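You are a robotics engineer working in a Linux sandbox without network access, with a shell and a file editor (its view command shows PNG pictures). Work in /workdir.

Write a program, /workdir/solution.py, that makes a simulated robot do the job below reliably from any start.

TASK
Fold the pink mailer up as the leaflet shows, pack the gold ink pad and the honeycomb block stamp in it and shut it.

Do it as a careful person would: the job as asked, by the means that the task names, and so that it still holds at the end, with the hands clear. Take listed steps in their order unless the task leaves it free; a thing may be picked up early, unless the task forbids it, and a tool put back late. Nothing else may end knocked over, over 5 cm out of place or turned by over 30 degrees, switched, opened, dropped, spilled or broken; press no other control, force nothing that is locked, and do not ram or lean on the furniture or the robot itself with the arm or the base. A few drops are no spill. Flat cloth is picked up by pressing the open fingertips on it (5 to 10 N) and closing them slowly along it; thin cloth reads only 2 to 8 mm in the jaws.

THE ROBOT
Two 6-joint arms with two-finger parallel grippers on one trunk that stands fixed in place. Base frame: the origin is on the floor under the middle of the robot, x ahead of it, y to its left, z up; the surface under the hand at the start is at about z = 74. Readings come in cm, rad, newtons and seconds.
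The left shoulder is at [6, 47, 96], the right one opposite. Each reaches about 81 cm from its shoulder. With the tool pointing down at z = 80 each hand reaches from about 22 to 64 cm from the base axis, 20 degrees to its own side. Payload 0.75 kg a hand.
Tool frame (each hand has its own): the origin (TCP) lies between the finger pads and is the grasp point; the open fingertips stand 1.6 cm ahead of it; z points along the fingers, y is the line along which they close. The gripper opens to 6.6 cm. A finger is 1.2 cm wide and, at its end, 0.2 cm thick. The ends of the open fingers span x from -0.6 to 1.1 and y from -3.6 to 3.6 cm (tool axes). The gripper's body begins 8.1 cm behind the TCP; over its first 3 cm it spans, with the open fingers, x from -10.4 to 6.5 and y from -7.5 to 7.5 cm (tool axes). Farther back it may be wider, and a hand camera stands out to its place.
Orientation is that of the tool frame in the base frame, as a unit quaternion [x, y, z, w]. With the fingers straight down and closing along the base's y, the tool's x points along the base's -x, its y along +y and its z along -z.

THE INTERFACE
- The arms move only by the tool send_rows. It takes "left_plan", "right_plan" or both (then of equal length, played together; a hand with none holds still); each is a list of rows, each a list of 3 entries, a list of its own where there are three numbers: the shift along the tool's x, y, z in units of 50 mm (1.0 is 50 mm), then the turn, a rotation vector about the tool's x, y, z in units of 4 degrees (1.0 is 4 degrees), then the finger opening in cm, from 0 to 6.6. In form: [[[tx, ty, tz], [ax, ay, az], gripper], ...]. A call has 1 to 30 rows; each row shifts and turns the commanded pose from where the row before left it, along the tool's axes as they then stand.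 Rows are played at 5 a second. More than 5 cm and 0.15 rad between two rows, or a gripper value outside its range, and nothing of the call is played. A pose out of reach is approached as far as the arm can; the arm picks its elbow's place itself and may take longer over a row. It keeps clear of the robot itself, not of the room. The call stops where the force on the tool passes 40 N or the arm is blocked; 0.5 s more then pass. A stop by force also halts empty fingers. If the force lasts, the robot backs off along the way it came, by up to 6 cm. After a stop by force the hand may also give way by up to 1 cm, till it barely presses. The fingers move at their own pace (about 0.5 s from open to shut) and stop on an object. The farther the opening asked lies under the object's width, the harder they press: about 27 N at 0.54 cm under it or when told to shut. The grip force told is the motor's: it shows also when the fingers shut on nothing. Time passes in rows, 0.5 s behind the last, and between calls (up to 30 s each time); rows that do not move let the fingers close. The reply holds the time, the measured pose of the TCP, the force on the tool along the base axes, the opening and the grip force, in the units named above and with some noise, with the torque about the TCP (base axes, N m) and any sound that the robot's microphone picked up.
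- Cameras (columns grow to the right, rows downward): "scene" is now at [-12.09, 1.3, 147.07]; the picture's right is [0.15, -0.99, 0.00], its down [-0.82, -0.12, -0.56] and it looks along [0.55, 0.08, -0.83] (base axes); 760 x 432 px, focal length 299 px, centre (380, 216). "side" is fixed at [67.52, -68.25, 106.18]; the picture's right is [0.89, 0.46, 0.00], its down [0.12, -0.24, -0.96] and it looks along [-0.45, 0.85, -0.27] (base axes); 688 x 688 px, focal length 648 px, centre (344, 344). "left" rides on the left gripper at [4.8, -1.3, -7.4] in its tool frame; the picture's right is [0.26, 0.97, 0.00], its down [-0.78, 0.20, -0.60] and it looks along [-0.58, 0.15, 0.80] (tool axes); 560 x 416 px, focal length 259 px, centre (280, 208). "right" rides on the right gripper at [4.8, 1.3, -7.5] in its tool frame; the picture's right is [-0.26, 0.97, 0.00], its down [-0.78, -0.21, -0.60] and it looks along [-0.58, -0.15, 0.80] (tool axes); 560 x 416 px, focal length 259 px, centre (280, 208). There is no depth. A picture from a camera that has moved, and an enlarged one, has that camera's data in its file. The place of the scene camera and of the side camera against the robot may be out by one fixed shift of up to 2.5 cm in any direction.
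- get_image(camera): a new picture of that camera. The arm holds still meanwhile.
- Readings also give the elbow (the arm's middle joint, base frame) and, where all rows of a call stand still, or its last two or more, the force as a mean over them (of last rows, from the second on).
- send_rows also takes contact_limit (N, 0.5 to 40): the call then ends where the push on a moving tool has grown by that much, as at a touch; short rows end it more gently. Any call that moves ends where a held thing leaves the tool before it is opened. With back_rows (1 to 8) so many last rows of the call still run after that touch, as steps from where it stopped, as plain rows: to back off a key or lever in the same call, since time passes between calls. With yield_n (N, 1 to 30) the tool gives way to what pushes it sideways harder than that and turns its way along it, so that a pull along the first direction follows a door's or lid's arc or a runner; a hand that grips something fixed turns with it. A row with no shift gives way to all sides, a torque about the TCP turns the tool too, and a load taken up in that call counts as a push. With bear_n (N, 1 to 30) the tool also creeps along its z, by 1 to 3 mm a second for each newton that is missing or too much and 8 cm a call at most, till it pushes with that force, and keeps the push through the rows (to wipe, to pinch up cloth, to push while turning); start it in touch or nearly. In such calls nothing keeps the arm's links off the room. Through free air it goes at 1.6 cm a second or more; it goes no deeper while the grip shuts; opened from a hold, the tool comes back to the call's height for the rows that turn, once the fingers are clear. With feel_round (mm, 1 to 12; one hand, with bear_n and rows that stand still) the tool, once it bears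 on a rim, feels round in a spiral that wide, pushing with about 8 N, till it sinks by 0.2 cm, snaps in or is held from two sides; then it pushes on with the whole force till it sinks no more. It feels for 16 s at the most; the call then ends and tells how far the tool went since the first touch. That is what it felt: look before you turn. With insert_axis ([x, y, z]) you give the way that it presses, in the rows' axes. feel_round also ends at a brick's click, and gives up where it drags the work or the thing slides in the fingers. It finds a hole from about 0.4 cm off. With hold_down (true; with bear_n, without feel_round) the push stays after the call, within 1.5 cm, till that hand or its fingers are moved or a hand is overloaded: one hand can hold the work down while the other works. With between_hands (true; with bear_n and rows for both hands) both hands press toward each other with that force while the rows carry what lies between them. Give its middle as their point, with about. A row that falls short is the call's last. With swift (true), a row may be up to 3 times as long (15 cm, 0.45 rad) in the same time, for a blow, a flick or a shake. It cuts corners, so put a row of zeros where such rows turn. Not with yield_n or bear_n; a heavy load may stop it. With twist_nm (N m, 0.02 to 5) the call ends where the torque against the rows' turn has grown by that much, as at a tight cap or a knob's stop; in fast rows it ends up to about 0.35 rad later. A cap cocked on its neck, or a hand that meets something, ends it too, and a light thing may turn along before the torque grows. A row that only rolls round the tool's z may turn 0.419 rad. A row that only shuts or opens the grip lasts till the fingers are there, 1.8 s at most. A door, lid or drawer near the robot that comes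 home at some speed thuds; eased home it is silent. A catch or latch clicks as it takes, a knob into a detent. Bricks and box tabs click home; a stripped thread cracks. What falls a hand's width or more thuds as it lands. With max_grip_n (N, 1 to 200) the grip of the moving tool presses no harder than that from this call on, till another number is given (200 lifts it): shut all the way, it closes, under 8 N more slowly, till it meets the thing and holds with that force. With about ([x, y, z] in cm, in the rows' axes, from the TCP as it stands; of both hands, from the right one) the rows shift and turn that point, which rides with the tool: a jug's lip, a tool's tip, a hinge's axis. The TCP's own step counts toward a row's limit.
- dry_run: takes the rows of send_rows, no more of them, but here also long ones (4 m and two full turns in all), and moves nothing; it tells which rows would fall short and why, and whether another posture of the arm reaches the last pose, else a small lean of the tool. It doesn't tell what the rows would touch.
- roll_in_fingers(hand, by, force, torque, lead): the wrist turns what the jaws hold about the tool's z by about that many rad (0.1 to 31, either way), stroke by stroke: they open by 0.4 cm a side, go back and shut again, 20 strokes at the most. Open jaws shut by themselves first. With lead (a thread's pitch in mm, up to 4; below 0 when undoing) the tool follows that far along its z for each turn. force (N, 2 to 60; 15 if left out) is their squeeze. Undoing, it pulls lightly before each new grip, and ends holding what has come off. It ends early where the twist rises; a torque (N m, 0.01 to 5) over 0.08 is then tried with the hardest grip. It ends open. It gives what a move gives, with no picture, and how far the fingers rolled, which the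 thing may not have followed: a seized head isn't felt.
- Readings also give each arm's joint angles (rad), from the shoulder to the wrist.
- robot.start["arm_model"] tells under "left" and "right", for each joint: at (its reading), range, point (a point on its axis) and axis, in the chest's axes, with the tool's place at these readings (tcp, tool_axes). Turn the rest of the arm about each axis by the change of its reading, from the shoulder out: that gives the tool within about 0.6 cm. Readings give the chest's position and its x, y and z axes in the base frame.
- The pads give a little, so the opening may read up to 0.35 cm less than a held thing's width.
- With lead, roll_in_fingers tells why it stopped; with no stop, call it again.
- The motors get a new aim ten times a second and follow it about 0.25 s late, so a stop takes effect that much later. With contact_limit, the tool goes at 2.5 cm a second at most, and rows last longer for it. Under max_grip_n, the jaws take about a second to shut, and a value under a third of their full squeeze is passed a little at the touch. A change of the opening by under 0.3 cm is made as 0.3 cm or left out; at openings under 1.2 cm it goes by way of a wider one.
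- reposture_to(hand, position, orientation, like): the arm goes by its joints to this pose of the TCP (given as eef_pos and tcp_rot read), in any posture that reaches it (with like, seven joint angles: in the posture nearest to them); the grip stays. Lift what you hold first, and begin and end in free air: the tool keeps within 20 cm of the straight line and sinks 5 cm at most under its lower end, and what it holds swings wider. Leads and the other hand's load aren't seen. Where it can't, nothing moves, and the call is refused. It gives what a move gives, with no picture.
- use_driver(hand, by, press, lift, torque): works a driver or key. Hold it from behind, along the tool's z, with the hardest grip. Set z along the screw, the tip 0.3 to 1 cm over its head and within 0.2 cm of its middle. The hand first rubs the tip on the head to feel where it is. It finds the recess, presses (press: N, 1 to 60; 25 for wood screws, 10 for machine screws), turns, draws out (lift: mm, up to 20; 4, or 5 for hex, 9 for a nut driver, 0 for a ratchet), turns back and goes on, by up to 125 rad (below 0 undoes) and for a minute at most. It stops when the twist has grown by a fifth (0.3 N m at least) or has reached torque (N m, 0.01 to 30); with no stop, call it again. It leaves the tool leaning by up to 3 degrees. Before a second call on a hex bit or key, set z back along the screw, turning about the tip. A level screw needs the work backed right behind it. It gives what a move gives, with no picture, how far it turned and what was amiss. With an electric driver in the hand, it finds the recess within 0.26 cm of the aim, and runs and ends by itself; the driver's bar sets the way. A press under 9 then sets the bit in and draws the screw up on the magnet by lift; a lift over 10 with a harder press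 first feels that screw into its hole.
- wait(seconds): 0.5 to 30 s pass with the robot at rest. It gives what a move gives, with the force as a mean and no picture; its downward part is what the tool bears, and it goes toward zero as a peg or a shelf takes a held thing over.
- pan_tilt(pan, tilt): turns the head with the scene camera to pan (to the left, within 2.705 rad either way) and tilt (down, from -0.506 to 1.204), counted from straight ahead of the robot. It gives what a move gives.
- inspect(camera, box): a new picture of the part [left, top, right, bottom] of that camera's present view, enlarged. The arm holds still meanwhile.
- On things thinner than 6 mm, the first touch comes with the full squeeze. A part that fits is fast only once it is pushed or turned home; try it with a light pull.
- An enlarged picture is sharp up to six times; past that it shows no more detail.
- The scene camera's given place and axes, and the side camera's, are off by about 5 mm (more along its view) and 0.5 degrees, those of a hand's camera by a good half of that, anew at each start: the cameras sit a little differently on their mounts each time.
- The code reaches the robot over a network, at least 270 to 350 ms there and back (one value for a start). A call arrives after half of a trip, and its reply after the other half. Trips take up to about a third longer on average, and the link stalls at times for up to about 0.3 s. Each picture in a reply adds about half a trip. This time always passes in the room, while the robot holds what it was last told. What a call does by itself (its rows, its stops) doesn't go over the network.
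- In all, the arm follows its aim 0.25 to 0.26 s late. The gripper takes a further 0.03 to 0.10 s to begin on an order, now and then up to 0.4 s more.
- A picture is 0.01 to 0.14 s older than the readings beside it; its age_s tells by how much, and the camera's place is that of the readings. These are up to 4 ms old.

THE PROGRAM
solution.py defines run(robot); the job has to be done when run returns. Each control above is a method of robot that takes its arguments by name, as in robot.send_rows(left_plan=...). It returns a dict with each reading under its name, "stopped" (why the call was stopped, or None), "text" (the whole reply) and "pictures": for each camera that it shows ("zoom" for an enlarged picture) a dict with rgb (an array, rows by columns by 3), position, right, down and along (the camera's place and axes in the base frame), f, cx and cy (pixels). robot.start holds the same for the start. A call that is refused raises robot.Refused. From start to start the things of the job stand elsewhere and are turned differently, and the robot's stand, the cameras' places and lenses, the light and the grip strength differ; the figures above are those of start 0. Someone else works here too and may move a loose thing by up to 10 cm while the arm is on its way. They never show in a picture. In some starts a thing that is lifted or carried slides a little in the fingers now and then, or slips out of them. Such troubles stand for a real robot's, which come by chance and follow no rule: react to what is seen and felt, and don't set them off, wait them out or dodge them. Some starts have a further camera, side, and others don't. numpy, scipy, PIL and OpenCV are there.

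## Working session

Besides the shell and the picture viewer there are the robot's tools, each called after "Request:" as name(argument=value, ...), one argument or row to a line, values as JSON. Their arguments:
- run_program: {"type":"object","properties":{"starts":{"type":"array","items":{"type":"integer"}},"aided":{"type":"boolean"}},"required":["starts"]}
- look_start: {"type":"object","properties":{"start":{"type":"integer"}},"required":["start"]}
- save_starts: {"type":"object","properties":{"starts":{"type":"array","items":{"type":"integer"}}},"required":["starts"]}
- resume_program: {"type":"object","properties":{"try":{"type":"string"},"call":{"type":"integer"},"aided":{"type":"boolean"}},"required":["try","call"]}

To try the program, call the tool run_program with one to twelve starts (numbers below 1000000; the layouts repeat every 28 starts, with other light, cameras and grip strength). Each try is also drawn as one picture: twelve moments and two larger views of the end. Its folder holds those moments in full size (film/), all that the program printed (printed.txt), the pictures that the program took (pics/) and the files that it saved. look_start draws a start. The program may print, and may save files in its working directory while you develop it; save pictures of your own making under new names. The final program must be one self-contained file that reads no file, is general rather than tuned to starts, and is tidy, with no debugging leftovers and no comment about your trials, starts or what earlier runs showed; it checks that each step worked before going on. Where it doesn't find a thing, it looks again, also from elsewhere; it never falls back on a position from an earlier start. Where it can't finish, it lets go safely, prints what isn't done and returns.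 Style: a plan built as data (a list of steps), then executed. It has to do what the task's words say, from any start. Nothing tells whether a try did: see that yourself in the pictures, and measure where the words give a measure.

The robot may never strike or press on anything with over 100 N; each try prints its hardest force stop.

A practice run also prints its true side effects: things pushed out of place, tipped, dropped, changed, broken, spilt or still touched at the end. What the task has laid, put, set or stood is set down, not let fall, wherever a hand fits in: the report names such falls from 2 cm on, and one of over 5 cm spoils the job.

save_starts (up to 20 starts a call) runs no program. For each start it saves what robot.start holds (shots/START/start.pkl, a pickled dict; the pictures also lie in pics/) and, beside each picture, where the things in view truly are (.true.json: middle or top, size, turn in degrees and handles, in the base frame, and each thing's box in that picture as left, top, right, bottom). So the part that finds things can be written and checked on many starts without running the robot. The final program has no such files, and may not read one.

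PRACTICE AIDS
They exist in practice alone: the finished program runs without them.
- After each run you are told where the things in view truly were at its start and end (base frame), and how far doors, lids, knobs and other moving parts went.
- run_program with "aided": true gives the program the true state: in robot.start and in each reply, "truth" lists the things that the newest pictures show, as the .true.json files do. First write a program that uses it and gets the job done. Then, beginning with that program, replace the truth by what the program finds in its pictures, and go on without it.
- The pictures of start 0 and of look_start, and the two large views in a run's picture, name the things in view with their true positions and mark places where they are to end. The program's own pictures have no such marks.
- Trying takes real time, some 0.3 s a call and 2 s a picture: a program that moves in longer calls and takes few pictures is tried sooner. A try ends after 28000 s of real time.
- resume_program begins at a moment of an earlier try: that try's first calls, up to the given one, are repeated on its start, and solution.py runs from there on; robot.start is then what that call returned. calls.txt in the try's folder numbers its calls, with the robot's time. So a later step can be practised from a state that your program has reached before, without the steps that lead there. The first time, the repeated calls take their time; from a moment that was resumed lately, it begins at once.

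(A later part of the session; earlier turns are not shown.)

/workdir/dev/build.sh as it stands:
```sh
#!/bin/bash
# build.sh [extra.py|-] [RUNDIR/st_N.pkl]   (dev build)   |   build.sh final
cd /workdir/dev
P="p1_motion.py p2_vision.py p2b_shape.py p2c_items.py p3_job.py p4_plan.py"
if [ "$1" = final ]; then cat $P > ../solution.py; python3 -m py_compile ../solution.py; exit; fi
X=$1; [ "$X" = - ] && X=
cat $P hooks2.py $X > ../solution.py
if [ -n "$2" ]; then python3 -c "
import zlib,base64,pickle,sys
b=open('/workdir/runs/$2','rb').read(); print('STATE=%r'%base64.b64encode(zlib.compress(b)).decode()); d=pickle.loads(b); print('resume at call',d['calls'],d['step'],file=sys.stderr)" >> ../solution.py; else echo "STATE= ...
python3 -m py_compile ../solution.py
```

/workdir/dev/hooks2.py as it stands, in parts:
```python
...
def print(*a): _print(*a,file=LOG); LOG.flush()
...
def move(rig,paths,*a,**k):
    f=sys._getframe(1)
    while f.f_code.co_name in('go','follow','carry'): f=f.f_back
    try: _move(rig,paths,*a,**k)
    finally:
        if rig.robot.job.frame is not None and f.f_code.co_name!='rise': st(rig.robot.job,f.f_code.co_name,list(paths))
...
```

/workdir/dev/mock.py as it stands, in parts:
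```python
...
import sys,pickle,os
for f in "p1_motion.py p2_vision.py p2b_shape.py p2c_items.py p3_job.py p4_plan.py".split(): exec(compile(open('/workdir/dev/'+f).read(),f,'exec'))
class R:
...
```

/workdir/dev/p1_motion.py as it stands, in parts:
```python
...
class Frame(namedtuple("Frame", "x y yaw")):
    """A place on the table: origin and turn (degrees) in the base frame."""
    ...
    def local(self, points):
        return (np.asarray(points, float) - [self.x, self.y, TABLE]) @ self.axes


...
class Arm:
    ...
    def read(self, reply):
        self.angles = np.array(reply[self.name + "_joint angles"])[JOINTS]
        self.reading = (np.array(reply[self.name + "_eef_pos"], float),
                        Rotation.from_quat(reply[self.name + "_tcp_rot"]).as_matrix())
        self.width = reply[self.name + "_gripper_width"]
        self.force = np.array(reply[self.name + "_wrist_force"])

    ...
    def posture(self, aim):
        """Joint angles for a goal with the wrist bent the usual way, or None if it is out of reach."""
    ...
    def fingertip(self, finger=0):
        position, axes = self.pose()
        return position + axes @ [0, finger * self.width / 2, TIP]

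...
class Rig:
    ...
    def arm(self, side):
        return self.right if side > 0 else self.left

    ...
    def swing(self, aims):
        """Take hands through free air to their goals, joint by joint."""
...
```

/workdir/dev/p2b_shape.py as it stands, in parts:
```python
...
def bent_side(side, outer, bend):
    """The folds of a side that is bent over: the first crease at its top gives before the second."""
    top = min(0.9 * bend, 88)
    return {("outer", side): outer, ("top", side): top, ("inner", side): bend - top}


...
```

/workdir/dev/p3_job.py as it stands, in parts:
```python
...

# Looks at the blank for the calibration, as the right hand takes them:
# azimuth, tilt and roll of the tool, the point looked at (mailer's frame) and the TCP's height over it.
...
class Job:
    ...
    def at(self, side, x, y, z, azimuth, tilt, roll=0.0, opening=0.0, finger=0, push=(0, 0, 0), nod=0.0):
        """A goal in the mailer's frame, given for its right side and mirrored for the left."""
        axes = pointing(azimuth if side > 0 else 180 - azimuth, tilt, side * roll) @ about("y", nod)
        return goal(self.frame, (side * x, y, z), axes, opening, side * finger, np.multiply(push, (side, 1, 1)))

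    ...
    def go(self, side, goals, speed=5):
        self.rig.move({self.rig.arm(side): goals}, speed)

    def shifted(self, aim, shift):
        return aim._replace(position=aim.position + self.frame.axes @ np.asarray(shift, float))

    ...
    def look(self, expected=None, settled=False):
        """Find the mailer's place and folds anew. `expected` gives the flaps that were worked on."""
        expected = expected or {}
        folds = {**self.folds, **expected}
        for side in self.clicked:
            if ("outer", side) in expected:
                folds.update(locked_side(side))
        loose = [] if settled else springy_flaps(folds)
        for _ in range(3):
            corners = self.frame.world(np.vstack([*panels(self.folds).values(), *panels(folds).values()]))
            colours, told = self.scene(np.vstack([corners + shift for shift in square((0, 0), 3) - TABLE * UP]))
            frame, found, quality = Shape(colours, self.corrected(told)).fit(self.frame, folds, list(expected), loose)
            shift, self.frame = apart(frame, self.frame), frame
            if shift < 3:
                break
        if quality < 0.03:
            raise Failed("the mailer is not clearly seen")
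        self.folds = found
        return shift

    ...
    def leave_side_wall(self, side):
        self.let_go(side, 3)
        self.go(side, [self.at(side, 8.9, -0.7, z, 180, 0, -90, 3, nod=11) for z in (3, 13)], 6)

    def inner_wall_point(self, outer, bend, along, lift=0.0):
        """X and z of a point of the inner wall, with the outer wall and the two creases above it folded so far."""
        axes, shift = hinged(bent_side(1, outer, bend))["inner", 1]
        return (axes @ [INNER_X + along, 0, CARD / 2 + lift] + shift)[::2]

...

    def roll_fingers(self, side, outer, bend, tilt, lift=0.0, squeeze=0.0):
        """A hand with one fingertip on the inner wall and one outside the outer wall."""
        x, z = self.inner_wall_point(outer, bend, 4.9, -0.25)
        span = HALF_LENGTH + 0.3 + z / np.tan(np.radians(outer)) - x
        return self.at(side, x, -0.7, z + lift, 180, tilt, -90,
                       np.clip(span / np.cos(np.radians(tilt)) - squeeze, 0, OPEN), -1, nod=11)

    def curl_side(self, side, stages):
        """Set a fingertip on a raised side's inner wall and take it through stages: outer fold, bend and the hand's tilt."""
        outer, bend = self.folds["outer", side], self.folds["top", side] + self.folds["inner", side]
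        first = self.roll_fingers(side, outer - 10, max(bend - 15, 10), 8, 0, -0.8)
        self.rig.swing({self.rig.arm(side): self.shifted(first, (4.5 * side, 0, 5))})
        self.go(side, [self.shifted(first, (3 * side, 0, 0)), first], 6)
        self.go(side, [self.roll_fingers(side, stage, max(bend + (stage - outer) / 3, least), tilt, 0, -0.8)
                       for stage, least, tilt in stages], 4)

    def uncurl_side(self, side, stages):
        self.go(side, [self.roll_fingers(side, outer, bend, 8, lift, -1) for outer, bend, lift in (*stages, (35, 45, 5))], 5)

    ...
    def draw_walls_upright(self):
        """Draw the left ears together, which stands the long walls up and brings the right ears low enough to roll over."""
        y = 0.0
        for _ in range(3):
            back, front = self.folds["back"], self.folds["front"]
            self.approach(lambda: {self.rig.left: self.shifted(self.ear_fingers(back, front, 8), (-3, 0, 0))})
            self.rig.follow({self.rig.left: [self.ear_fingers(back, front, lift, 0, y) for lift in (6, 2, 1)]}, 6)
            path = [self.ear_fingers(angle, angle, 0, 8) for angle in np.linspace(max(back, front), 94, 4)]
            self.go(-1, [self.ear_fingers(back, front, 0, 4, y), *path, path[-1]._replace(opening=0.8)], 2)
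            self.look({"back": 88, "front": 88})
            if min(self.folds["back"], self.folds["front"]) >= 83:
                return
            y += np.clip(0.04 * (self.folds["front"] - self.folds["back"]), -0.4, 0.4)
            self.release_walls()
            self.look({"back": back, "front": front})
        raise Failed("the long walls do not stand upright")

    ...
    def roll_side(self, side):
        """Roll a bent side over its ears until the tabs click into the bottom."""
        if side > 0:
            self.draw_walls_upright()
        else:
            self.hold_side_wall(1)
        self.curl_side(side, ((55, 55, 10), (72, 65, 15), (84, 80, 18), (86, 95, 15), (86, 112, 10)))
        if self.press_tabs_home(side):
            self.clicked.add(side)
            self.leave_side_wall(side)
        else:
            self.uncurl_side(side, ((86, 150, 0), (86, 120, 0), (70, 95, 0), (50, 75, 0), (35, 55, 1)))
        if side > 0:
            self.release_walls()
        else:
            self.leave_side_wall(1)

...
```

```bash
cd /workdir/dev; python3 - <<'E'
s=open('p3_job.py').read()
s=s.replace('''    def roll_fingers(self, side, outer, bend, tilt, lift=0.0, squeeze=0.0):
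        """A hand with one fingertip on the inner wall and one outside the outer wall."""
        x, z = self.inner_wall_point(outer, bend, 4.9, -0.25)''','''    def roll_fingers(self, side, outer, bend, tilt, lift=0.0, squeeze=0.0, along=4.9):
        """A hand with one fingertip so far along the inner wall, and one outside the outer wall."""
        x, z = self.inner_wall_point(outer, bend, along, -0.25)''')
a=s.index('    def curl_side'); b=s.index('    def uncurl_side')
s=s[:a]+'''    def curl_side(self, side):
        """Stand a raised side up and bend it over its ears. Pushed near its top, it gives at the first crease there."""
        outer, bend = self.folds["outer", side], self.folds["top", side] + self.folds["inner", side]
        first = self.roll_fingers(side, outer - 12, max(bend - 15, 3), 38, 0, -0.8)
        self.rig.swing({self.rig.arm(side): self.shifted(first, (4.5 * side, 0, 5))})
        self.go(side, [self.shifted(first, (3 * side, 0, 0)), first], 6)
        self.go(side, [self.roll_fingers(side, stage, max(bend, least), tilt, 0, -0.8, along)
                       for stage, least, tilt, along in CURL], 4)

'''+s[b:]
s=s.replace('self.curl_side(side, ((55, 55, 10), (72, 65, 15), (84, 80, 18), (86, 95, 15), (86, 112, 10)))','self.curl_side(side)')
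s=s.replace('''# Looks at the blank for the calibration''','''# Stages of curling a side: the outer wall's fold, the bend above it, the hand's tilt and its place on the inner wall.
CURL = [(52, 3, 36, 4.9), (70, 3, 30, 4.3), (86, 8, 24, 3.0), (88, 35, 22, 2.8), (88, 60, 20, 3.3), (87, 80, 18, 4.0),
        (86, 97, 15, 4.6), (86, 112, 10, 4.9)]

# Looks at the blank for the calibration''')
s=s.replace('''            self.look({"back": 88, "front": 88})
''','''            self.look({"back": 88, "front": 88, **bent_side(1, 33, bend)})
''')
s=s.replace('''        y = 0.0
        for _ in range(3):
            back, front''','''        y, bend = 0.0, self.folds["top", 1] + self.folds["inner", 1]
        for _ in range(3):
            back, front''')
s=s.replace('''            self.look({"back": back, "front": front})
''','''            self.look({"back": back, "front": front, **bent_side(1, 45, bend)})
''')
open('p3_job.py','w').write(s)
E
cat mock.py | head -60; cat x13.py; time python3 mock.py 1
```

```text
# offline smoke test: perfect kinematic robot, perception stubbed.  mock.py [dx dy dyaw]
import sys,pickle,os
for f in "p1_motion.py p2_vision.py p2b_shape.py p2c_items.py p3_job.py p4_plan.py".split(): exec(compile(open('/workdir/dev/'+f).read(),f,'exec'))
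class R:
    start=pickle.load(open('/workdir/shots/3/start.pkl','rb'))
    class Refused(Exception): pass
def trial(off,pad,stamp,blank):
    j=Job(R); out=[]
    def play(tracks,carrying=False,**o):
        for a,t in tracks.items():
            a.target,a.opening,a.push=t[-1]; a.angles=a.target; a.width=a.opening
    j.rig.play=play; j.rig.pause=lambda *a:None; j.holds=lambda it:True
    j.frame=Frame(*blank); j.calibrated=True; j.park(); L={PAD:Frame(*pad),STAMP:Frame(*stamp)}
    def look(e=None,settled=False):
        j.folds.update(e or {}); j.folds.update({k:v for k,v in (e or {}).items()})
        if j.frame in (FLAT_PLACE,HALF_WAY,WORK_PLACE,CLOSING_PLACE): j.frame=Frame(*np.add(j.frame,off)); j.offd=True
        return 0
    j.look=look
    def find(it): j.lying[it]=j.lying.get(it,L[it]); return j.lying[it]
    j.find_item=find; j.check_lid=lambda:j.rig.swing({j.rig.right:j.at(1,16,-1,11,180,58,0,OPEN)}); j.spot_item=lambda it,c,r,f=0: c if isinstance(c,Frame) else Frame(c[0],c[1],-90)
    for s in make_plan(j)[1:]:
        try: s.action(); j.park()
        except Failed as e: out.append('%s: %s'%(s.name,e)); j.back_off(); j.park()
        look(s.folds)
    return out
if __name__=='__main__':
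    import json
    for k,off in enumerate([(0,0,0),(2,0,5),(-2,0,-5),(2,2,-5),(-2,-2,5),(0,2,5),(0,-2,-5)]*int(sys.argv[1])):
        T={t['name']:(*t['centre'][:2],t.get('yaw')) for t in json.load(open('/workdir/shots/%d/pics/000_scene.true.json'%k))['things'] if 'centre' in t}
        f=lambda t:(t[0],t[1],t[2]%180-180)
        print(k,off,trial(np.add(off,1e-6),f(T[PAD.name]),f(T[STAMP.name]),T['pink mailer']),flush=True)
UNTIL='roll the right side over and lock it'
_mp=make_plan
def make_plan(j): return [s._replace(tries=1) for s in _mp(j)]
0 (0, 0, 0) ['roll the right side over and lock it: the right hand cannot reach [ 40. -11.  85.]', 'roll the left side over and lock it: the left hand cannot reach [40. 11. 85.]']
1 (2, 0, 5) ['roll the right side over and lock it: the right hand cannot reach [ 43. -11.  85.]', 'roll the left side over and lock it: the left hand cannot reach [41. 14. 86.]']
2 (-2, 0, -5) ['roll the right side over and lock it: the right hand cannot reach [ 37. -14.  86.]', 'roll the left side over and lock it: the left hand cannot reach [39. 11. 85.]']
3 (2, 2, -5) ['roll the right side over and lock it: the right hand cannot reach [ 41. -12.  86.]', 'roll the left side over and lock it: the left hand cannot reach [43. 13. 85.]', 'shut the lid: the right hand cannot reach [43.  0. 97.]']
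4 (-2, -2, 5) ['roll the right side over and lock it: the right hand cannot reach [ 39. -13.  85.]', 'roll the left side over and lock it: the left hand cannot reach [37. 12. 86.]']
5 (0, 2, 5) ['roll the right side over and lock it: the right hand cannot reach [41. -9. 85.]', 'roll the left side over and lock it: the left hand cannot reach [39. 16. 86.]']
6 (0, -2, -5) ['roll the right side over and lock it: the right hand cannot reach [ 39. -16.  86.]', 'roll the left side over and lock it: the left hand cannot reach [41.  9. 85.]']
real	0m8.763s
user	0m8.922s
sys	0m0.040s
```

```bash
cd /workdir/dev; cat > t11.py <<'E'
exec(open('/workdir/dev/mock.py').read().split("def trial")[0])
j=Job(R); np.set_printoptions(precision=2,suppress=True)
print(j.rig.right.limits.T)
for fr in ((41,0,-90),(39,2,-95),(43,2,-85),(39,-2,-85)):
  j.frame=Frame(*fr)
  for side in (1,-1):
    out=[]
    for o,b,t,al in [(22,3,38,4.9)]+CURL:
        ok=[t for t in range(0,50,3) if j.rig.arm(side).posture(j.roll_fingers(side,o,b,t,0,-.8,al)) is not None]
        out.append((ok[0],ok[-1]) if ok else None)
    print(fr,side,out)
j.frame=Frame(41,0,-90)
for t in (0,10,20,30): print(j.rig.right.posture(j.roll_fingers(1,70,3,t,0,-.8,4.3)))
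E
python3 t11.py
```

```text
[[-2.99 -1.76  0.09 -2.99 -1.77 -2.99]
 [ 2.99  1.16  3.05  2.99  2.14  2.99]]
(41, 0, -90) 1 [(0, 48), (0, 48), (0, 48), (0, 48), (0, 48), (0, 48), (0, 48), (0, 48), (0, 48)]
(41, 0, -90) -1 [(0, 48), (0, 48), (0, 48), (0, 48), (0, 48), (0, 48), (0, 48), (0, 48), (0, 48)]
(39, 2, -95) 1 [(0, 48), (0, 48), (0, 48), (0, 48), (0, 48), (0, 48), (0, 48), (0, 48), (0, 48)]
(39, 2, -95) -1 [(0, 48), (0, 48), (0, 48), (0, 48), (0, 48), (0, 48), (0, 48), (0, 48), (0, 48)]
(43, 2, -85) 1 [(0, 48), (0, 48), (0, 48), (0, 48), (0, 48), (0, 48), (0, 48), (0, 48), (0, 48)]
(43, 2, -85) -1 [(0, 48), (0, 48), (0, 48), (0, 48), (0, 48), (0, 48), (0, 48), (0, 48), (0, 48)]
(39, -2, -85) 1 [(0, 48), (0, 48), (0, 48), (0, 48), (0, 48), (0, 48), (0, 48), (0, 48), (0, 48)]
(39, -2, -85) -1 [(0, 48), (0, 48), (0, 48), (0, 48), (0, 48), (0, 48), (0, 48), (0, 48), (0, 48)]
[ 0.83  0.46  1.61 -0.18  0.94 -2.21]
[ 0.78  0.39  1.75 -0.02  0.74 -2.34]
[ 0.71  0.35  1.86  0.24  0.57 -2.58]
[ 0.65  0.33  1.97  0.68  0.45 -2.99]
```

```bash
cd /workdir/dev; cat > t11.py <<'E'
exec(open('/workdir/dev/mock.py').read().split("def trial")[0])
j=Job(R); np.set_printoptions(precision=2,suppress=True)
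for fr in ((41,0,-90),(38,2,-97),(38,-2,-83),(43,2,-83)):
  j.frame=Frame(*fr); print(fr)
  for (o,b,t,al) in [(22,3,38,4.9)]+CURL[:5]:
    x,z=j.inner_wall_point(o,b,al,-.25); out=[]
    for az,roll,nod in ((180,-90,11),(180,-90,0),(180,-65,11),(180,-50,0),(165,-90,11)):
        q=j.rig.right.posture(j.at(1,x,-.7,z,az,t,roll,1,-1,nod=nod)); out.append(q[3:] if q is not None else None)
    print(o,t,*out)
E
python3 t11.py
```

```text
(41, 0, -90)
22 38 [1.51 0.49 2.25] [1.12 0.69 2.58] [1.29 0.44 2.93] [ 1.13  0.69 -2.99] [2.   0.34 2.05]
52 36 [1.14 0.46 2.75] [0.93 0.71 2.91] [ 0.87  0.46 -2.82] [ 0.93  0.71 -2.67] [1.25 0.23 2.91]
70 30 [ 0.68  0.45 -2.99] None [ 0.46  0.52 -2.34] [ 0.68  0.72 -2.33] [ 0.38  0.3  -2.43]
86 24 [ 0.33  0.51 -2.61] [ 0.47  0.77 -2.76] [ 0.19  0.61 -2.03] [ 0.47  0.77 -2.05] [ 0.05  0.45 -2.07]
88 22 [ 0.23  0.55 -2.48] [ 0.4   0.8  -2.66] [ 0.12  0.66 -1.94] [ 0.4   0.79 -1.96] [-0.02  0.51 -1.98]
88 20 [ 0.15  0.59 -2.39] [ 0.34  0.83 -2.58] [ 0.06  0.7  -1.87] [ 0.34  0.82 -1.88] [-0.06  0.57 -1.92]
(38, 2, -97)
22 38 [2.07 0.37 1.94] [1.46 0.52 2.46] [1.77 0.28 2.7 ] None [2.83 0.29 1.52]
52 36 [1.36 0.25 2.77] [1.07 0.51 2.97] [ 0.85  0.27 -2.56] [ 1.08  0.51 -2.61] [1.54 0.02 2.88]
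70 30 [ 0.48  0.3  -2.58] [ 0.68  0.56 -2.83] [ 0.26  0.41 -1.92] [ 0.68  0.55 -2.12] [-0.18  0.25 -1.64]
86 24 [ 0.11  0.44 -2.18] [ 0.42  0.64 -2.51] [ 0.03  0.56 -1.66] [ 0.41  0.64 -1.8 ] [-0.22  0.46 -1.58]
88 22 [ 0.04  0.5  -2.09] [ 0.34  0.69 -2.41] [-0.02  0.63 -1.6 ] [ 0.34  0.68 -1.71] [-0.23  0.53 -1.57]
88 20 [-0.01  0.56 -2.03] [ 0.28  0.73 -2.34] [-0.05  0.69 -1.55] [ 0.28  0.73 -1.63] [-0.23  0.6  -1.56]
(38, -2, -83)
22 38 [1.36 0.6  2.23] [1.02 0.79 2.52] [1.19 0.54 2.85] None [1.75 0.43 2.11]
52 36 [1.11 0.57 2.62] [0.89 0.81 2.8 ] [ 0.9   0.55 -2.99] [ 0.89  0.8  -2.79] [1.28 0.35 2.72]
70 30 None None [ 0.56  0.56 -2.59] [ 0.69  0.79 -2.49] [ 0.64  0.34 -2.84]
86 24 [ 0.46  0.53 -2.86] [ 0.51  0.8  -2.93] [ 0.29  0.6  -2.26] [ 0.51  0.79 -2.23] [ 0.22  0.42 -2.36]
88 22 [ 0.35  0.54 -2.73] [ 0.45  0.81 -2.84] [ 0.21  0.63 -2.14] [ 0.45  0.8  -2.14] [ 0.11  0.47 -2.23]
88 20 [ 0.26  0.56 -2.62] [ 0.39  0.82 -2.76] [ 0.13  0.65 -2.05] [ 0.39  0.82 -2.05] [ 0.04  0.51 -2.13]
(43, 2, -83)
22 38 [1.2  0.61 2.47] [0.94 0.84 2.71] None [ 0.94  0.83 -2.88] [1.49 0.4  2.44]
52 36 [0.96 0.61 2.82] [0.81 0.87 2.95] [ 0.77  0.62 -2.83] [ 0.81  0.87 -2.63] [1.02 0.38 2.99]
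70 30 None None [ 0.48  0.66 -2.48] [ 0.62  0.88 -2.37] [ 0.49  0.43 -2.68]
86 24 [ 0.38  0.64 -2.78] [ 0.45  0.93 -2.85] [ 0.25  0.73 -2.21] [ 0.45  0.92 -2.14] [ 0.19  0.55 -2.33]
88 22 [ 0.3   0.67 -2.67] [ 0.39  0.95 -2.76] [ 0.18  0.76 -2.12] [ 0.39  0.94 -2.06] [ 0.11  0.6  -2.23]
88 20 [ 0.22  0.7  -2.58] [ 0.34  0.97 -2.69] [ 0.12  0.8  -2.05] [ 0.34  0.97 -1.99] [ 0.05  0.65 -2.16]
```

```bash
cd /workdir/dev; python3 - <<'E'
s=open('p3_job.py').read()
s=s.replace('''        return self.at(side, x, -0.7, z + lift, 180, tilt, -90,
''','''        return self.at(side, x, -0.7, z + lift, 180, tilt, np.interp(tilt, (18, 38), (-90, -20)),
''')
open('p3_job.py','w').write(s)
E
cat > t11.py <<'E'
exec(open('/workdir/dev/mock.py').read().split("def trial")[0])
j=Job(R); np.set_printoptions(precision=2,suppress=True)
for fr in ((41,0,-90),(38,2,-97),(38,-2,-83),(43,2,-83)):
  j.frame=Frame(*fr); out=[]
  for (o,b,t,al) in [(18,3,38,4.9)]+CURL[:6]:
    q=j.rig.right.posture(j.roll_fingers(1,o,b,t,0,-.8,al)); out.append(q[3:] if q is not None else None)
  print(*out)
E
python3 t11.py; python3 mock.py 1; ./build.sh x13.py 072_start4/st_493.pkl
```

```text
[ 0.89  0.52 -2.18] [ 0.6  0.6 -1.9] [ 0.37  0.59 -1.96] [ 0.21  0.59 -2.12] [ 0.17  0.58 -2.19] [ 0.14  0.57 -2.28] [ 0.12  0.57 -2.38]
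[ 1.09  0.33 -2.14] [ 0.54  0.44 -1.61] [ 0.22  0.49 -1.58] [ 0.04  0.54 -1.74] [-0.    0.54 -1.81] [-0.03  0.54 -1.9 ] [-0.04  0.54 -2.01]
[ 0.86  0.6  -2.33] [ 0.65  0.66 -2.1 ] [ 0.46  0.62 -2.19] [ 0.32  0.58 -2.35] [ 0.28  0.56 -2.42] [ 0.25  0.55 -2.51] [ 0.23  0.53 -2.61]
[ 0.73  0.67 -2.13] [ 0.56  0.75 -1.97] [ 0.4   0.72 -2.11] [ 0.27  0.7  -2.3 ] [ 0.24  0.69 -2.38] [ 0.21  0.68 -2.47] [ 0.19  0.68 -2.58]
0 (0, 0, 0) []
1 (2, 0, 5) []
2 (-2, 0, -5) []
3 (2, 2, -5) ['shut the lid: the right hand cannot reach [43.  0. 97.]']
4 (-2, -2, 5) []
5 (0, 2, 5) []
6 (0, -2, -5) []resume at call 493 roll the right side over and lock it
```

Request:
resume_program(
  try="072_start4",
  call=493,
  aided=true,
)

```text
start 4: the program ran to its end; ended at 849 s after 49 calls; force stops 0; side effects: none; picture: runs/074_start4/film.png
truly, at the start (base frame, cm): pink mailer middle [30.9, 6.7, 74.1], turned -73.0 degrees; gold ink pad middle [40.7, 38.8, 74.9], turned 117.0 degrees; pink mailer inside top [31.2, 6.8, 74.3], turned -73.0 degrees; honeycomb block stamp middle [40.3, -26.8, 74.9], turned -157.0 degrees; pink mailer left back ear middle [35.8, 20.4, 74.1], turned to 0.0 degrees (shut 90.0, open 0.0); pink mailer left lid wing middle [44.8, 22.0, 74.1], turned to 0.0 degrees (shut 90.0, open 0.0); pink mailer left inner wall middle [25.2, 25.0, 74.1], turned to 0.0 degrees (shut 90.0, open 0.0); pink mailer left wall top middle [26.2, 21.8, 74.1], turned to 0.0 degrees (shut 90.0, open 0.0); pink mailer left outer wall middle [27.2, 18.6, 74.1], turned to -0.0 degrees (shut 90.0, open 0.0); pink mailer right front ear middle [25.9, -7.0, 74.1], turned to -0.0 degrees (shut 90.0, open 0.0); pink mailer right outer wall middle [34.6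, -5.1, 74.1], turned to -0.0 degrees (shut 90.0, open 0.0); pink mailer right wall top middle [35.6, -8.3, 74.1], turned to 0.0 degrees (shut 90.0, open 0.0); pink mailer front wall middle [22.3, 4.1, 74.1], turned to 0.0 degrees (shut 90.0, open 0.0); pink mailer right inner wall middle [36.6, -11.5, 74.1], turned to 0.0 degrees (shut 90.0, open 0.0); pink mailer lid middle [47.8, 12.0, 74.1], turned to -0.0 degrees (shut 90.0, open 0.0); pink mailer back wall middle [39.4, 9.4, 74.1], turned to -0.0 degrees (shut 90.0, open 0.0)
truly, at the end (base frame, cm): pink mailer middle [39.3, 1.1, 74.1], turned -90.0 degrees; gold ink pad middle [40.7, 38.8, 74.9], turned 117.0 degrees; pink mailer inside top [39.7, 1.1, 74.3], turned -90.0 degrees; honeycomb block stamp middle [35.6, -37.1, 74.9], turned -106.0 degrees; pink mailer left inner wall middle [39.4, 20.3, 74.2], turned to -0.0 degrees (shut 90.0, open 0.0); pink mailer left wall top middle [39.4, 16.9, 74.2], turned to -0.0 degrees (shut 90.0, open 0.0); pink mailer left lid wing middle [46.7, 11.5, 86.0], turned to 0.1 degrees (shut 90.0, open 0.0); pink mailer left front ear middle [35.6, 11.0, 77.4], turned to 71.6 degrees (shut 90.0, open 0.0); pink mailer left outer wall middle [39.4, 13.6, 74.2], turned to 0.3 degrees (shut 90.0, open 0.0); pink mailer right lid wing middle [46.7, -9.4, 86.0], turned to -3.8 degrees (shut 90.0, open 0.0); pink mailer left back ear middle [43.1, 10.9, 77.4], turned to 73.1 degrees (shut 90.0, open 0.0); pink mailer right wall top middle [39.2, -7.9, 80.4], turned to 73.5 degrees (shut 90.0, open 0.0); pink mailer right front ear middle [35.5, -7.8, 77.4], turned to 89.8 degrees (shut 90.0, open 0.0); pink mailer right outer wall middle [39.2, -8.2, 77.2], turned to 89.7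 degrees (shut 90.0, open 0.0); pink mailer right inner wall middle [39.2, -7.5, 77.4], turned to 105.5 degrees (shut 90.0, open 0.0); pink mailer right back ear middle [42.9, -7.9, 77.4], turned to 89.6 degrees (shut 90.0, open 0.0)
truly, parts that move: pink mailer left back ear turns from 90 (shut) to 0 (open) degrees: 0 at the start, 0 to 82.8 on the way, 73.1 at the end; pink mailer left lid wing turns from 90 (shut) to 0 (open) degrees: 0 at the start, 0 to 0.1 on the way, 0.1 at the end; pink mailer left inner wall turns from 90 (shut) to 0 (open) degrees: 0 at the start, 0 to 0 on the way, -0 at the end; pink mailer left wall top turns from 90 (shut) to 0 (open) degrees: 0 at the start, 0 to 0 on the way, -0 at the end; pink mailer left outer wall turns from 90 (shut) to 0 (open) degrees: -0 at the start, -0 to 0.7 on the way, 0.3 at the end; pink mailer right front ear turns from 90 (shut) to 0 (open) degrees: -0 at the start, -0 to 90 on the way, 89.8 at the end; pink mailer right outer wall turns from 90 (shut) to 0 (open) degrees: -0 at the start, -0 to 90.4 on the way, 89.7 at the end; pink mailer right wall top turns from 90 (shut) to 0 (open) degrees: 0 at the start, 0 to 83.2 on the way, 73.5 at the end
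UNDONE: roll the right side over and lock it | repeated: []
```

```bash
cd /workdir/dev; ./s.sh 074_start4 493 575
```

```text
STEP 493 roll the right side over and lock it
LOOK 496 q0.39 [38.9 1.7 -90.6] err [0 0.1 -0.7]
498 draw_walls_upright | Lbe=75 Rfe=78 F=72 B=60 Lfe=76 Rbe=73 | 39.3 1.2 74.1 -91 t0 l[-7.5 1 13.2] e[0 0.1 0] F[-4 -5 2] w6.59
500 draw_walls_upright | | 39.3 1.2 74.1 -91 t0 l[-7.5 1 9.3] e[0.1 0.2 0.2] F[-2 -4 3] w6.59
502 draw_walls_upright | | 39.3 1.2 74.1 -91 t0 l[-7.5 0.9 8.2] e[0.1 0.3 0.2] F[-2 -4 4] w6.59
504 draw_walls_upright | Lbe=79 Rfe=80 F=86 B=92 Lfe=79 Rbe=88 | 39.3 1.2 74.2 -91 t0 l[-7.2 0.3 5.7] e[0.4 0.3 0.4] F[-3 -3 17] w0.80
LOOK 505 q0.49 [39.2 1.7 -90.2] err [0.2 0.1 -0] B=91 F=85 Rout=33 Rtop=10 Rin=1
509 curl_side | Rout=37 Rtop=4 Rin=3 | 39.3 1.2 74.1 -91 t0 r[20.3 -1.7 4.6] e[-0.1 -0.2 0.4] F[4 -5 2] w1.79
511 curl_side | Rfe=90 Rout=90 Rtop=66 Rin=38 Rbe=90 Rwing=-4 | 39.3 1.2 74.1 -91 t0 r[7.7 -0.4 5.1] e[0.2 0.3 0.6] F[6 -4 4] w6.56
513 press_tabs_home | Lbe=82 Rtop=83 Rin=82 Lfe=82 | 39.4 1.4 74.1 -91 t0 r[8.4 -0.3 3.3] e[0.3 0.4 0.5] F[-6 3 3] w1.79
515 pinch | Rtop=71 Rin=102 | 39.4 1.4 74.1 -91 t0 r[8.6 -0.3 3.4] e[0.2 0.3 0.3] F[-6 5 0] w1.18
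517 pinch | Rtop=67 Rin=113 | 39.4 1.4 74.1 -91 t0 r[8.8 -0.4 3.4] e[0.1 0.2 0.2] F[-6 5 -2] w0.90
519 pinch | | 39.3 1.3 74.1 -92 t0 r[8.9 -0.6 3.3] e[0.2 0 0.2] F[5 -3 9] w0.83
521 pinch | Rtop=69 Rin=111 | 39.3 1.3 74.1 -92 t0 r[9 -0.5 3.4] e[0 0.1 0.3] F[8 -5 11] w0.90
523 pinch | | 39.3 1.3 74.1 -92 t0 r[9 -0.6 3.3] e[0 0 0.2] F[9 -6 9] w1.02
525 pinch | Lbe=81 | 39.2 1.3 74.1 -92 t0 r[9 -1 2.2] e[0 -0.4 -0.5] F[-13 9 10] w0.93
527 pinch | Rtop=72 Rin=108 | 39.2 1.3 74.1 -92 t0 r[9 -1 1.1] e[0 -0.4 -0.5] F[-9 5 19] w0.90
529 pinch | Rtop=74 Rin=106 | 39.2 1.3 74.1 -92 t0 r[9 -1.1 0.5] e[0 -0.4 -0.3] F[-7 3 21] w0.90
531 pinch | | 39.2 1.3 74.1 -92 t0 r[9 -1.1 0.5] e[0 -0.5 -0.3] F[-9 4 1] w0.83
533 uncurl_side | | 39.2 1.3 74.2 -92 t0 r[18.9 -1.1 13.4] e[0 -0.4 -0.2] F[0 -1 -5] w6.40
535 release_walls | Lbe=73 F=83 B=83 Lfe=72 | 39.3 1.1 74.1 -90 t0 l[-7.1 -0.1 8.2] e[0 -0.1 -0.5] F[1 4 -6] w3.26
LOOK 542 q0.43 [39.1 1.6 -90] err [0.1 0.2 -0] Rout=88 Rtop=91 Rin=22 B=82 F=82 MIS Rtop 91/73 Rin 22/105
NOT DONE roll the right side over and lock it
```

```bash
cd /workdir/dev; for r in 072_start2 072_start5 070_start3; do echo $r; grep -E "curl_side|pinch|press_tabs|!\[" ../runs/$r/dev.txt | sed -E 's/\|[^|]* t[0-9]+ /| /; s/ +/ /g' | cut -c1-150; done
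```

```text
072_start2
 528 curl_side | Rout=23 Rtop=21 Rin=12 | r[21.8 -0.7 4.8] e[ 0.2 -0. 0. ] F[ 8 -6 4] w3.36
 530 curl_side | Rbe=90 Rout=90 Rtop=89 Rin=14 Rfe=90 | r[ 7.4 -0.4 4.7] e[-0.1 0.3 0.2] F[ 6 -3 4] w6.58
 532 press_tabs_home | Rtop=98 Rin=61 Lfe=85 Lbe=80 | r[8.2 0. 3.3] e[0. 0.7 0.5] F[-5 5 4] w1.99
 534 pinch | Rtop=74 Rin=98 | r[ 8.6 -0.1 3.4] e[-0.2 0.5 0.3] F[-2 3 0] w1.20
 536 pinch | Rtop=72 Rin=108 | r[ 8.8 -0.1 3.4] e[-0. 0.5 0.2] F[-4 4 0] w0.90
 ![538] heard: click, click
 538 pinch | Rtop=80 Rin=100 | r[ 8.9 -0.3 3.3] e[0. 0.3 0.2] F[ 6 -4 12] w0.84
 540 pinch | | r[ 8.8 -0.3 3.4] e[-0. 0.3 0.3] F[ 6 -3 13] w0.84
 635 curl_side | Lout=44 | l[-19.8 -1.1 7.2] e[-0. -0.3 -0. ] F[-5 -6 0] w2.60
 637 curl_side | Lfe=90 Lout=90 Lin=11 Ltop=94 Lbe=90 | l[-7.7 -0.5 4.7] e[-0.2 0.2 0.3] F[-7 -5 3] w6.55
 639 press_tabs_home | Lin=60 Ltop=99 | l[-8.2 -0.5 3.2] e[-0. 0.2 0.4] F[3 4 5] w2.04
 641 pinch | Lin=91 Ltop=78 | l[-8.5 -0.6 3.3] e[0.3 0. 0.2] F[4 4 0] w1.37
 643 pinch | Lin=105 Ltop=70 | l[-8.6 -0.5 3.4] e[0.2 0.1 0.3] F[5 5 1] w1.06
 645 pinch | Lin=112 Ltop=67 | l[-8.7 -0.5 3.4] e[0.2 0.1 0.3] F[7 6 3] w1.01
 647 pinch | Lin=103 Ltop=77 | l[-8.8 -0.6 3.3] e[0. 0. 0.2] F[-4 -3 11] w0.87
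 ![649] heard: click, click
 649 pinch | Lin=100 Ltop=81 | l[-8.8 -0.6 3.3] e[ 0.1 -0. 0.2] F[-5 -3 12] w0.84
 651 pinch | | l[-8.8 -0.6 3.3] e[0.1 0. 0.2] F[7 6 7] w0.84
072_start5
 537 curl_side | Rout=36 | r[22. -0.8 5.7] e[ 0.9 -0.1 0. ] F[15 -9 8] w2.93
 539 curl_side | Rbe=90 Rout=90 Rtop=92 Rin=14 Lfe=98 Lbe=102 Rfe=90 | r[ 7.4 -0.6 5.1] e[-0.1 0.1 0.6] F[ 7 -5 5] w6.57
 541 press_tabs_home | Rin=72 | r[ 7. -1.1 3.3] e[-1.2 -0.4 0.5] F[-13 5 -1] w1.98
 543 pinch | Rtop=70 Rin=110 Lfe=96 Lbe=99 | r[ 7.5 -1.3 3.5] e[-1.3 -0.7 0.4] F[-13 6 0] w0.87
 545 pinch | | r[ 7.7 -1.3 3.4] e[-1.1 -0.8 0.3] F[-14 5 -2] w0.93
 547 pinch | Rtop=77 Rin=104 Lfe=92 F=85 Lbe=94 | r[ 8. -1.3 3.5] e[-0.8 -0.7 0.4] F[ 3 -6 13] w0.84
 ![549] heard: click, click
 549 pinch | Rtop=80 Rin=101 | r[ 8.1 -1.3 3.4] e[-0.7 -0.7 0.3] F[ 3 -6 12] w0.87
 551 pinch | | r[ 8.1 -1.2 3.4] e[-0.7 -0.6 0.3] F[-10 3 8] w0.86
 646 curl_side | | l[-20. -0.6 7.3] e[-0.2 0. 0. ] F[-6 -5 2] w2.58
 648 curl_side | Lin=11 Ltop=94 Lfe=90 Lout=90 Lbe=90 | l[-7.8 -0.1 4.8] e[-0.2 0.6 0.3] F[-7 -3 2] w6.59
 650 press_tabs_home | Lin=60 Ltop=99 | l[-8.3 -0.1 3.2] e[-0.1 0.6 0.4] F[5 4 3] w2.01
 652 pinch | Lin=102 Ltop=72 | l[-8.6 -0.1 3.4] e[0.2 0.5 0.3] F[7 5 0] w1.12
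 654 pinch | Lin=108 | l[-8.8 -0.1 3.4] e[0.1 0.5 0.3] F[8 5 1] w0.93
 ![656] heard: click, click
 656 pinch | Lin=100 Ltop=80 | l[-8.9 -0.3 3.3] e[-0.1 0.3 0.2] F[-4 -2 10] w0.86
 658 pinch | | l[-8.9 -0.3 3.3] e[-0.1 0.3 0.2] F[-3 -2 10] w0.86
070_start3
 650 curl_side | Lout=42 | l[-20.5 -0.9 6.7] e[-0.1 -0.2 0.3] F[-4 -4 2] w2.81
 652 curl_side | Lfe=90 Lout=90 Ltop=97 Lin=10 Lbe=90 | l[-7.8 -0.6 4.6] e[-0.2 0.1 0.2] F[-7 -5 4] w6.60
 654 press_tabs_home | Lin=61 | l[-8.1 -0.4 3.3] e[0. 0.3 0.5] F[4 2 5] w2.04
 656 pinch | Ltop=76 Lin=95 | l[-8.5 -0.4 3.4] e[0.3 0.2 0.3] F[6 5 2] w1.32
 658 pinch | Ltop=74 Lin=106 | l[-8.7 -0.4 3.4] e[0.1 0.1 0.3] F[6 4 0] w0.91
 ![660] heard: click, click
 660 pinch | Ltop=82 Lin=99 | l[-8.8 -0.5 3.4] e[0.1 0.1 0.3] F[-4 -3 13] w0.84
 662 pinch | | l[-8.8 -0.4 3.3] e[0.1 0.1 0.2] F[-3 -2 12] w0.84
```

```bash
cd /workdir/dev; cat > x15.py <<'E'
def experiment(j):
    j.draw_walls_upright()
    side=1
    outer, bend = j.folds["outer", side], j.folds["top", side] + j.folds["inner", side]
    first = j.roll_fingers(side, outer - 12, max(bend - 15, 3), 38, 0, -0.8)
    j.rig.swing({j.rig.arm(side): j.shifted(first, (4.5 * side, 0, 5))})
    j.go(side, [j.shifted(first, (3 * side, 0, 0)), first], 6)
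    for stage, least, tilt, along in CURL:
        j.go(side, [j.roll_fingers(side, stage, max(bend, least), tilt, 0, -0.8, along)], 4)
    for s in ((86, 132, 2), (87, 145, -3, 0.3), (88, 157, -4, 0.5, 0.2), (90, 166, 0, 1.2, 0.5)):
        j.go(side, [j.roll_fingers(side, *s)], 3)
    arm=j.rig.right
    def pinch(tilt, push=0, sink=0.0, **options):
        x, _, z = j.frame.local(arm.fingertip())
        aim = j.at(side, np.clip(side * x, 8.3, 9.3), -0.6, max(z - sink, 0.8), 180, tilt, -90, push=(0, 0, -push), nod=11)
        j.rig.move({arm: [aim] * 3}, 2, **options)
    for t in (3,6): pinch(t,0,.2)
    for t in (0,-5): pinch(t,8,.3)
    j.leave_side_wall(1)
    top=lambda z,f=0: j.at(side,8.8,-0.6,z,180,0,-90,0,push=(0,0,-f),nod=11)
    j.go(side,[top(9),top(7)],5)
    for f in (5,10,15,20,26): j.go(side,[top(6.4,f)]*2,3)
    j.go(side,[top(9)],5)
E
./build.sh x15.py 072_start4/st_493.pkl
```

```text
resume at call 493 roll the right side over and lock it
```

Request:
resume_program(
  try="072_start4",
  call=493,
  aided=true,
)

```text
start 4: the program ran to its end; ended at 856 s after 68 calls; force stops 0; side effects: parcel left front ear is still touched; parcel left back ear is still touched; picture: runs/075_start4/film.png
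truly, at the start (base frame, cm): pink mailer middle [30.9, 6.7, 74.1], turned -73.0 degrees; gold ink pad middle [40.7, 38.8, 74.9], turned 117.0 degrees; pink mailer inside top [31.2, 6.8, 74.3], turned -73.0 degrees; honeycomb block stamp middle [40.3, -26.8, 74.9], turned -157.0 degrees; pink mailer left back ear middle [35.8, 20.4, 74.1], turned to 0.0 degrees (shut 90.0, open 0.0); pink mailer left lid wing middle [44.8, 22.0, 74.1], turned to 0.0 degrees (shut 90.0, open 0.0); pink mailer left inner wall middle [25.2, 25.0, 74.1], turned to 0.0 degrees (shut 90.0, open 0.0); pink mailer left wall top middle [26.2, 21.8, 74.1], turned to 0.0 degrees (shut 90.0, open 0.0); pink mailer left outer wall middle [27.2, 18.6, 74.1], turned to -0.0 degrees (shut 90.0, open 0.0); pink mailer right front ear middle [25.9, -7.0, 74.1], turned to -0.0 degrees (shut 90.0, open 0.0); pink mailer right outer wall middle [34.6, -5.1, 74.1], turned to -0.0 degrees (shut 90.0, open 0.0); pink mailer right wall top middle [35.6, -8.3, 74.1], turned to 0.0 degrees (shut 90.0, open 0.0); pink mailer front wall middle [22.3, 4.1, 74.1], turned to 0.0 degrees (shut 90.0, open 0.0); pink mailer right inner wall middle [36.6, -11.5, 74.1], turned to 0.0 degrees (shut 90.0, open 0.0); pink mailer lid middle [47.8, 12.0, 74.1], turned to -0.0 degrees (shut 90.0, open 0.0); pink mailer back wall middle [39.4, 9.4, 74.1], turned to -0.0 degrees (shut 90.0, open 0.0)
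truly, at the end (base frame, cm): pink mailer middle [39.5, 1.4, 74.2], turned -91.0 degrees; gold ink pad middle [40.7, 38.8, 74.9], turned 117.0 degrees; pink mailer inside top [39.9, 1.4, 74.3], turned -91.0 degrees; honeycomb block stamp middle [35.6, -37.1, 74.9], turned -106.0 degrees; pink mailer right wall top middle [39.2, -8.5, 80.4], turned to 61.2 degrees (shut 90.0, open 0.0); pink mailer left back ear middle [42.9, 11.0, 77.0], turned to 76.7 degrees (shut 90.0, open 0.0); pink mailer left front ear middle [36.2, 11.1, 77.2], turned to 77.0 degrees (shut 90.0, open 0.0); pink mailer right inner wall middle [39.3, -5.5, 79.4], turned to 60.8 degrees (shut 90.0, open 0.0); pink mailer left outer wall middle [39.7, 13.8, 74.2], turned to 0.8 degrees (shut 90.0, open 0.0); pink mailer right outer wall middle [39.2, -8.3, 77.2], turned to 81.9 degrees (shut 90.0, open 0.0); pink mailer right front ear middle [35.8, -7.5, 77.2], turned to 88.6 degrees (shut 90.0, open 0.0); pink mailer right lid wing middle [45.0, -9.1, 86.1], turned to -3.9 degrees (shut 90.0, open 0.0); pink mailer right back ear middle [42.5, -7.7, 77.0], turned to 89.2 degrees (shut 90.0, open 0.0); pink mailer left lid wing middle [45.3, 11.8, 86.1], turned to 0.1 degrees (shut 90.0, open 0.0); pink mailer left wall top middle [39.8, 17.2, 74.2], turned to -0.0 degrees (shut 90.0, open 0.0); pink mailer back wall middle [45.3, 1.3, 77.2], turned to 91.7 degrees (shut 90.0, open 0.0)
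truly, parts that move: pink mailer left back ear turns from 90 (shut) to 0 (open) degrees: 0 at the start, 0 to 83 on the way, 76.7 at the end; pink mailer left lid wing turns from 90 (shut) to 0 (open) degrees: 0 at the start, 0 to 0.1 on the way, 0.1 at the end; pink mailer left inner wall turns from 90 (shut) to 0 (open) degrees: 0 at the start, 0 to 0 on the way, -0 at the end; pink mailer left wall top turns from 90 (shut) to 0 (open) degrees: 0 at the start, 0 to 0 on the way, -0 at the end; pink mailer left outer wall turns from 90 (shut) to 0 (open) degrees: -0 at the start, -0 to 2.8 on the way, 0.8 at the end; pink mailer right front ear turns from 90 (shut) to 0 (open) degrees: -0 at the start, -0 to 90 on the way, 88.6 at the end; pink mailer right outer wall turns from 90 (shut) to 0 (open) degrees: -0 at the start, -0 to 90.4 on the way, 81.9 at the end; pink mailer right wall top turns from 90 (shut) to 0 (open) degrees: 0 at the start, 0 to 82.1 on the way, 61.2 at the end
ALL DONE | repeated: []
```

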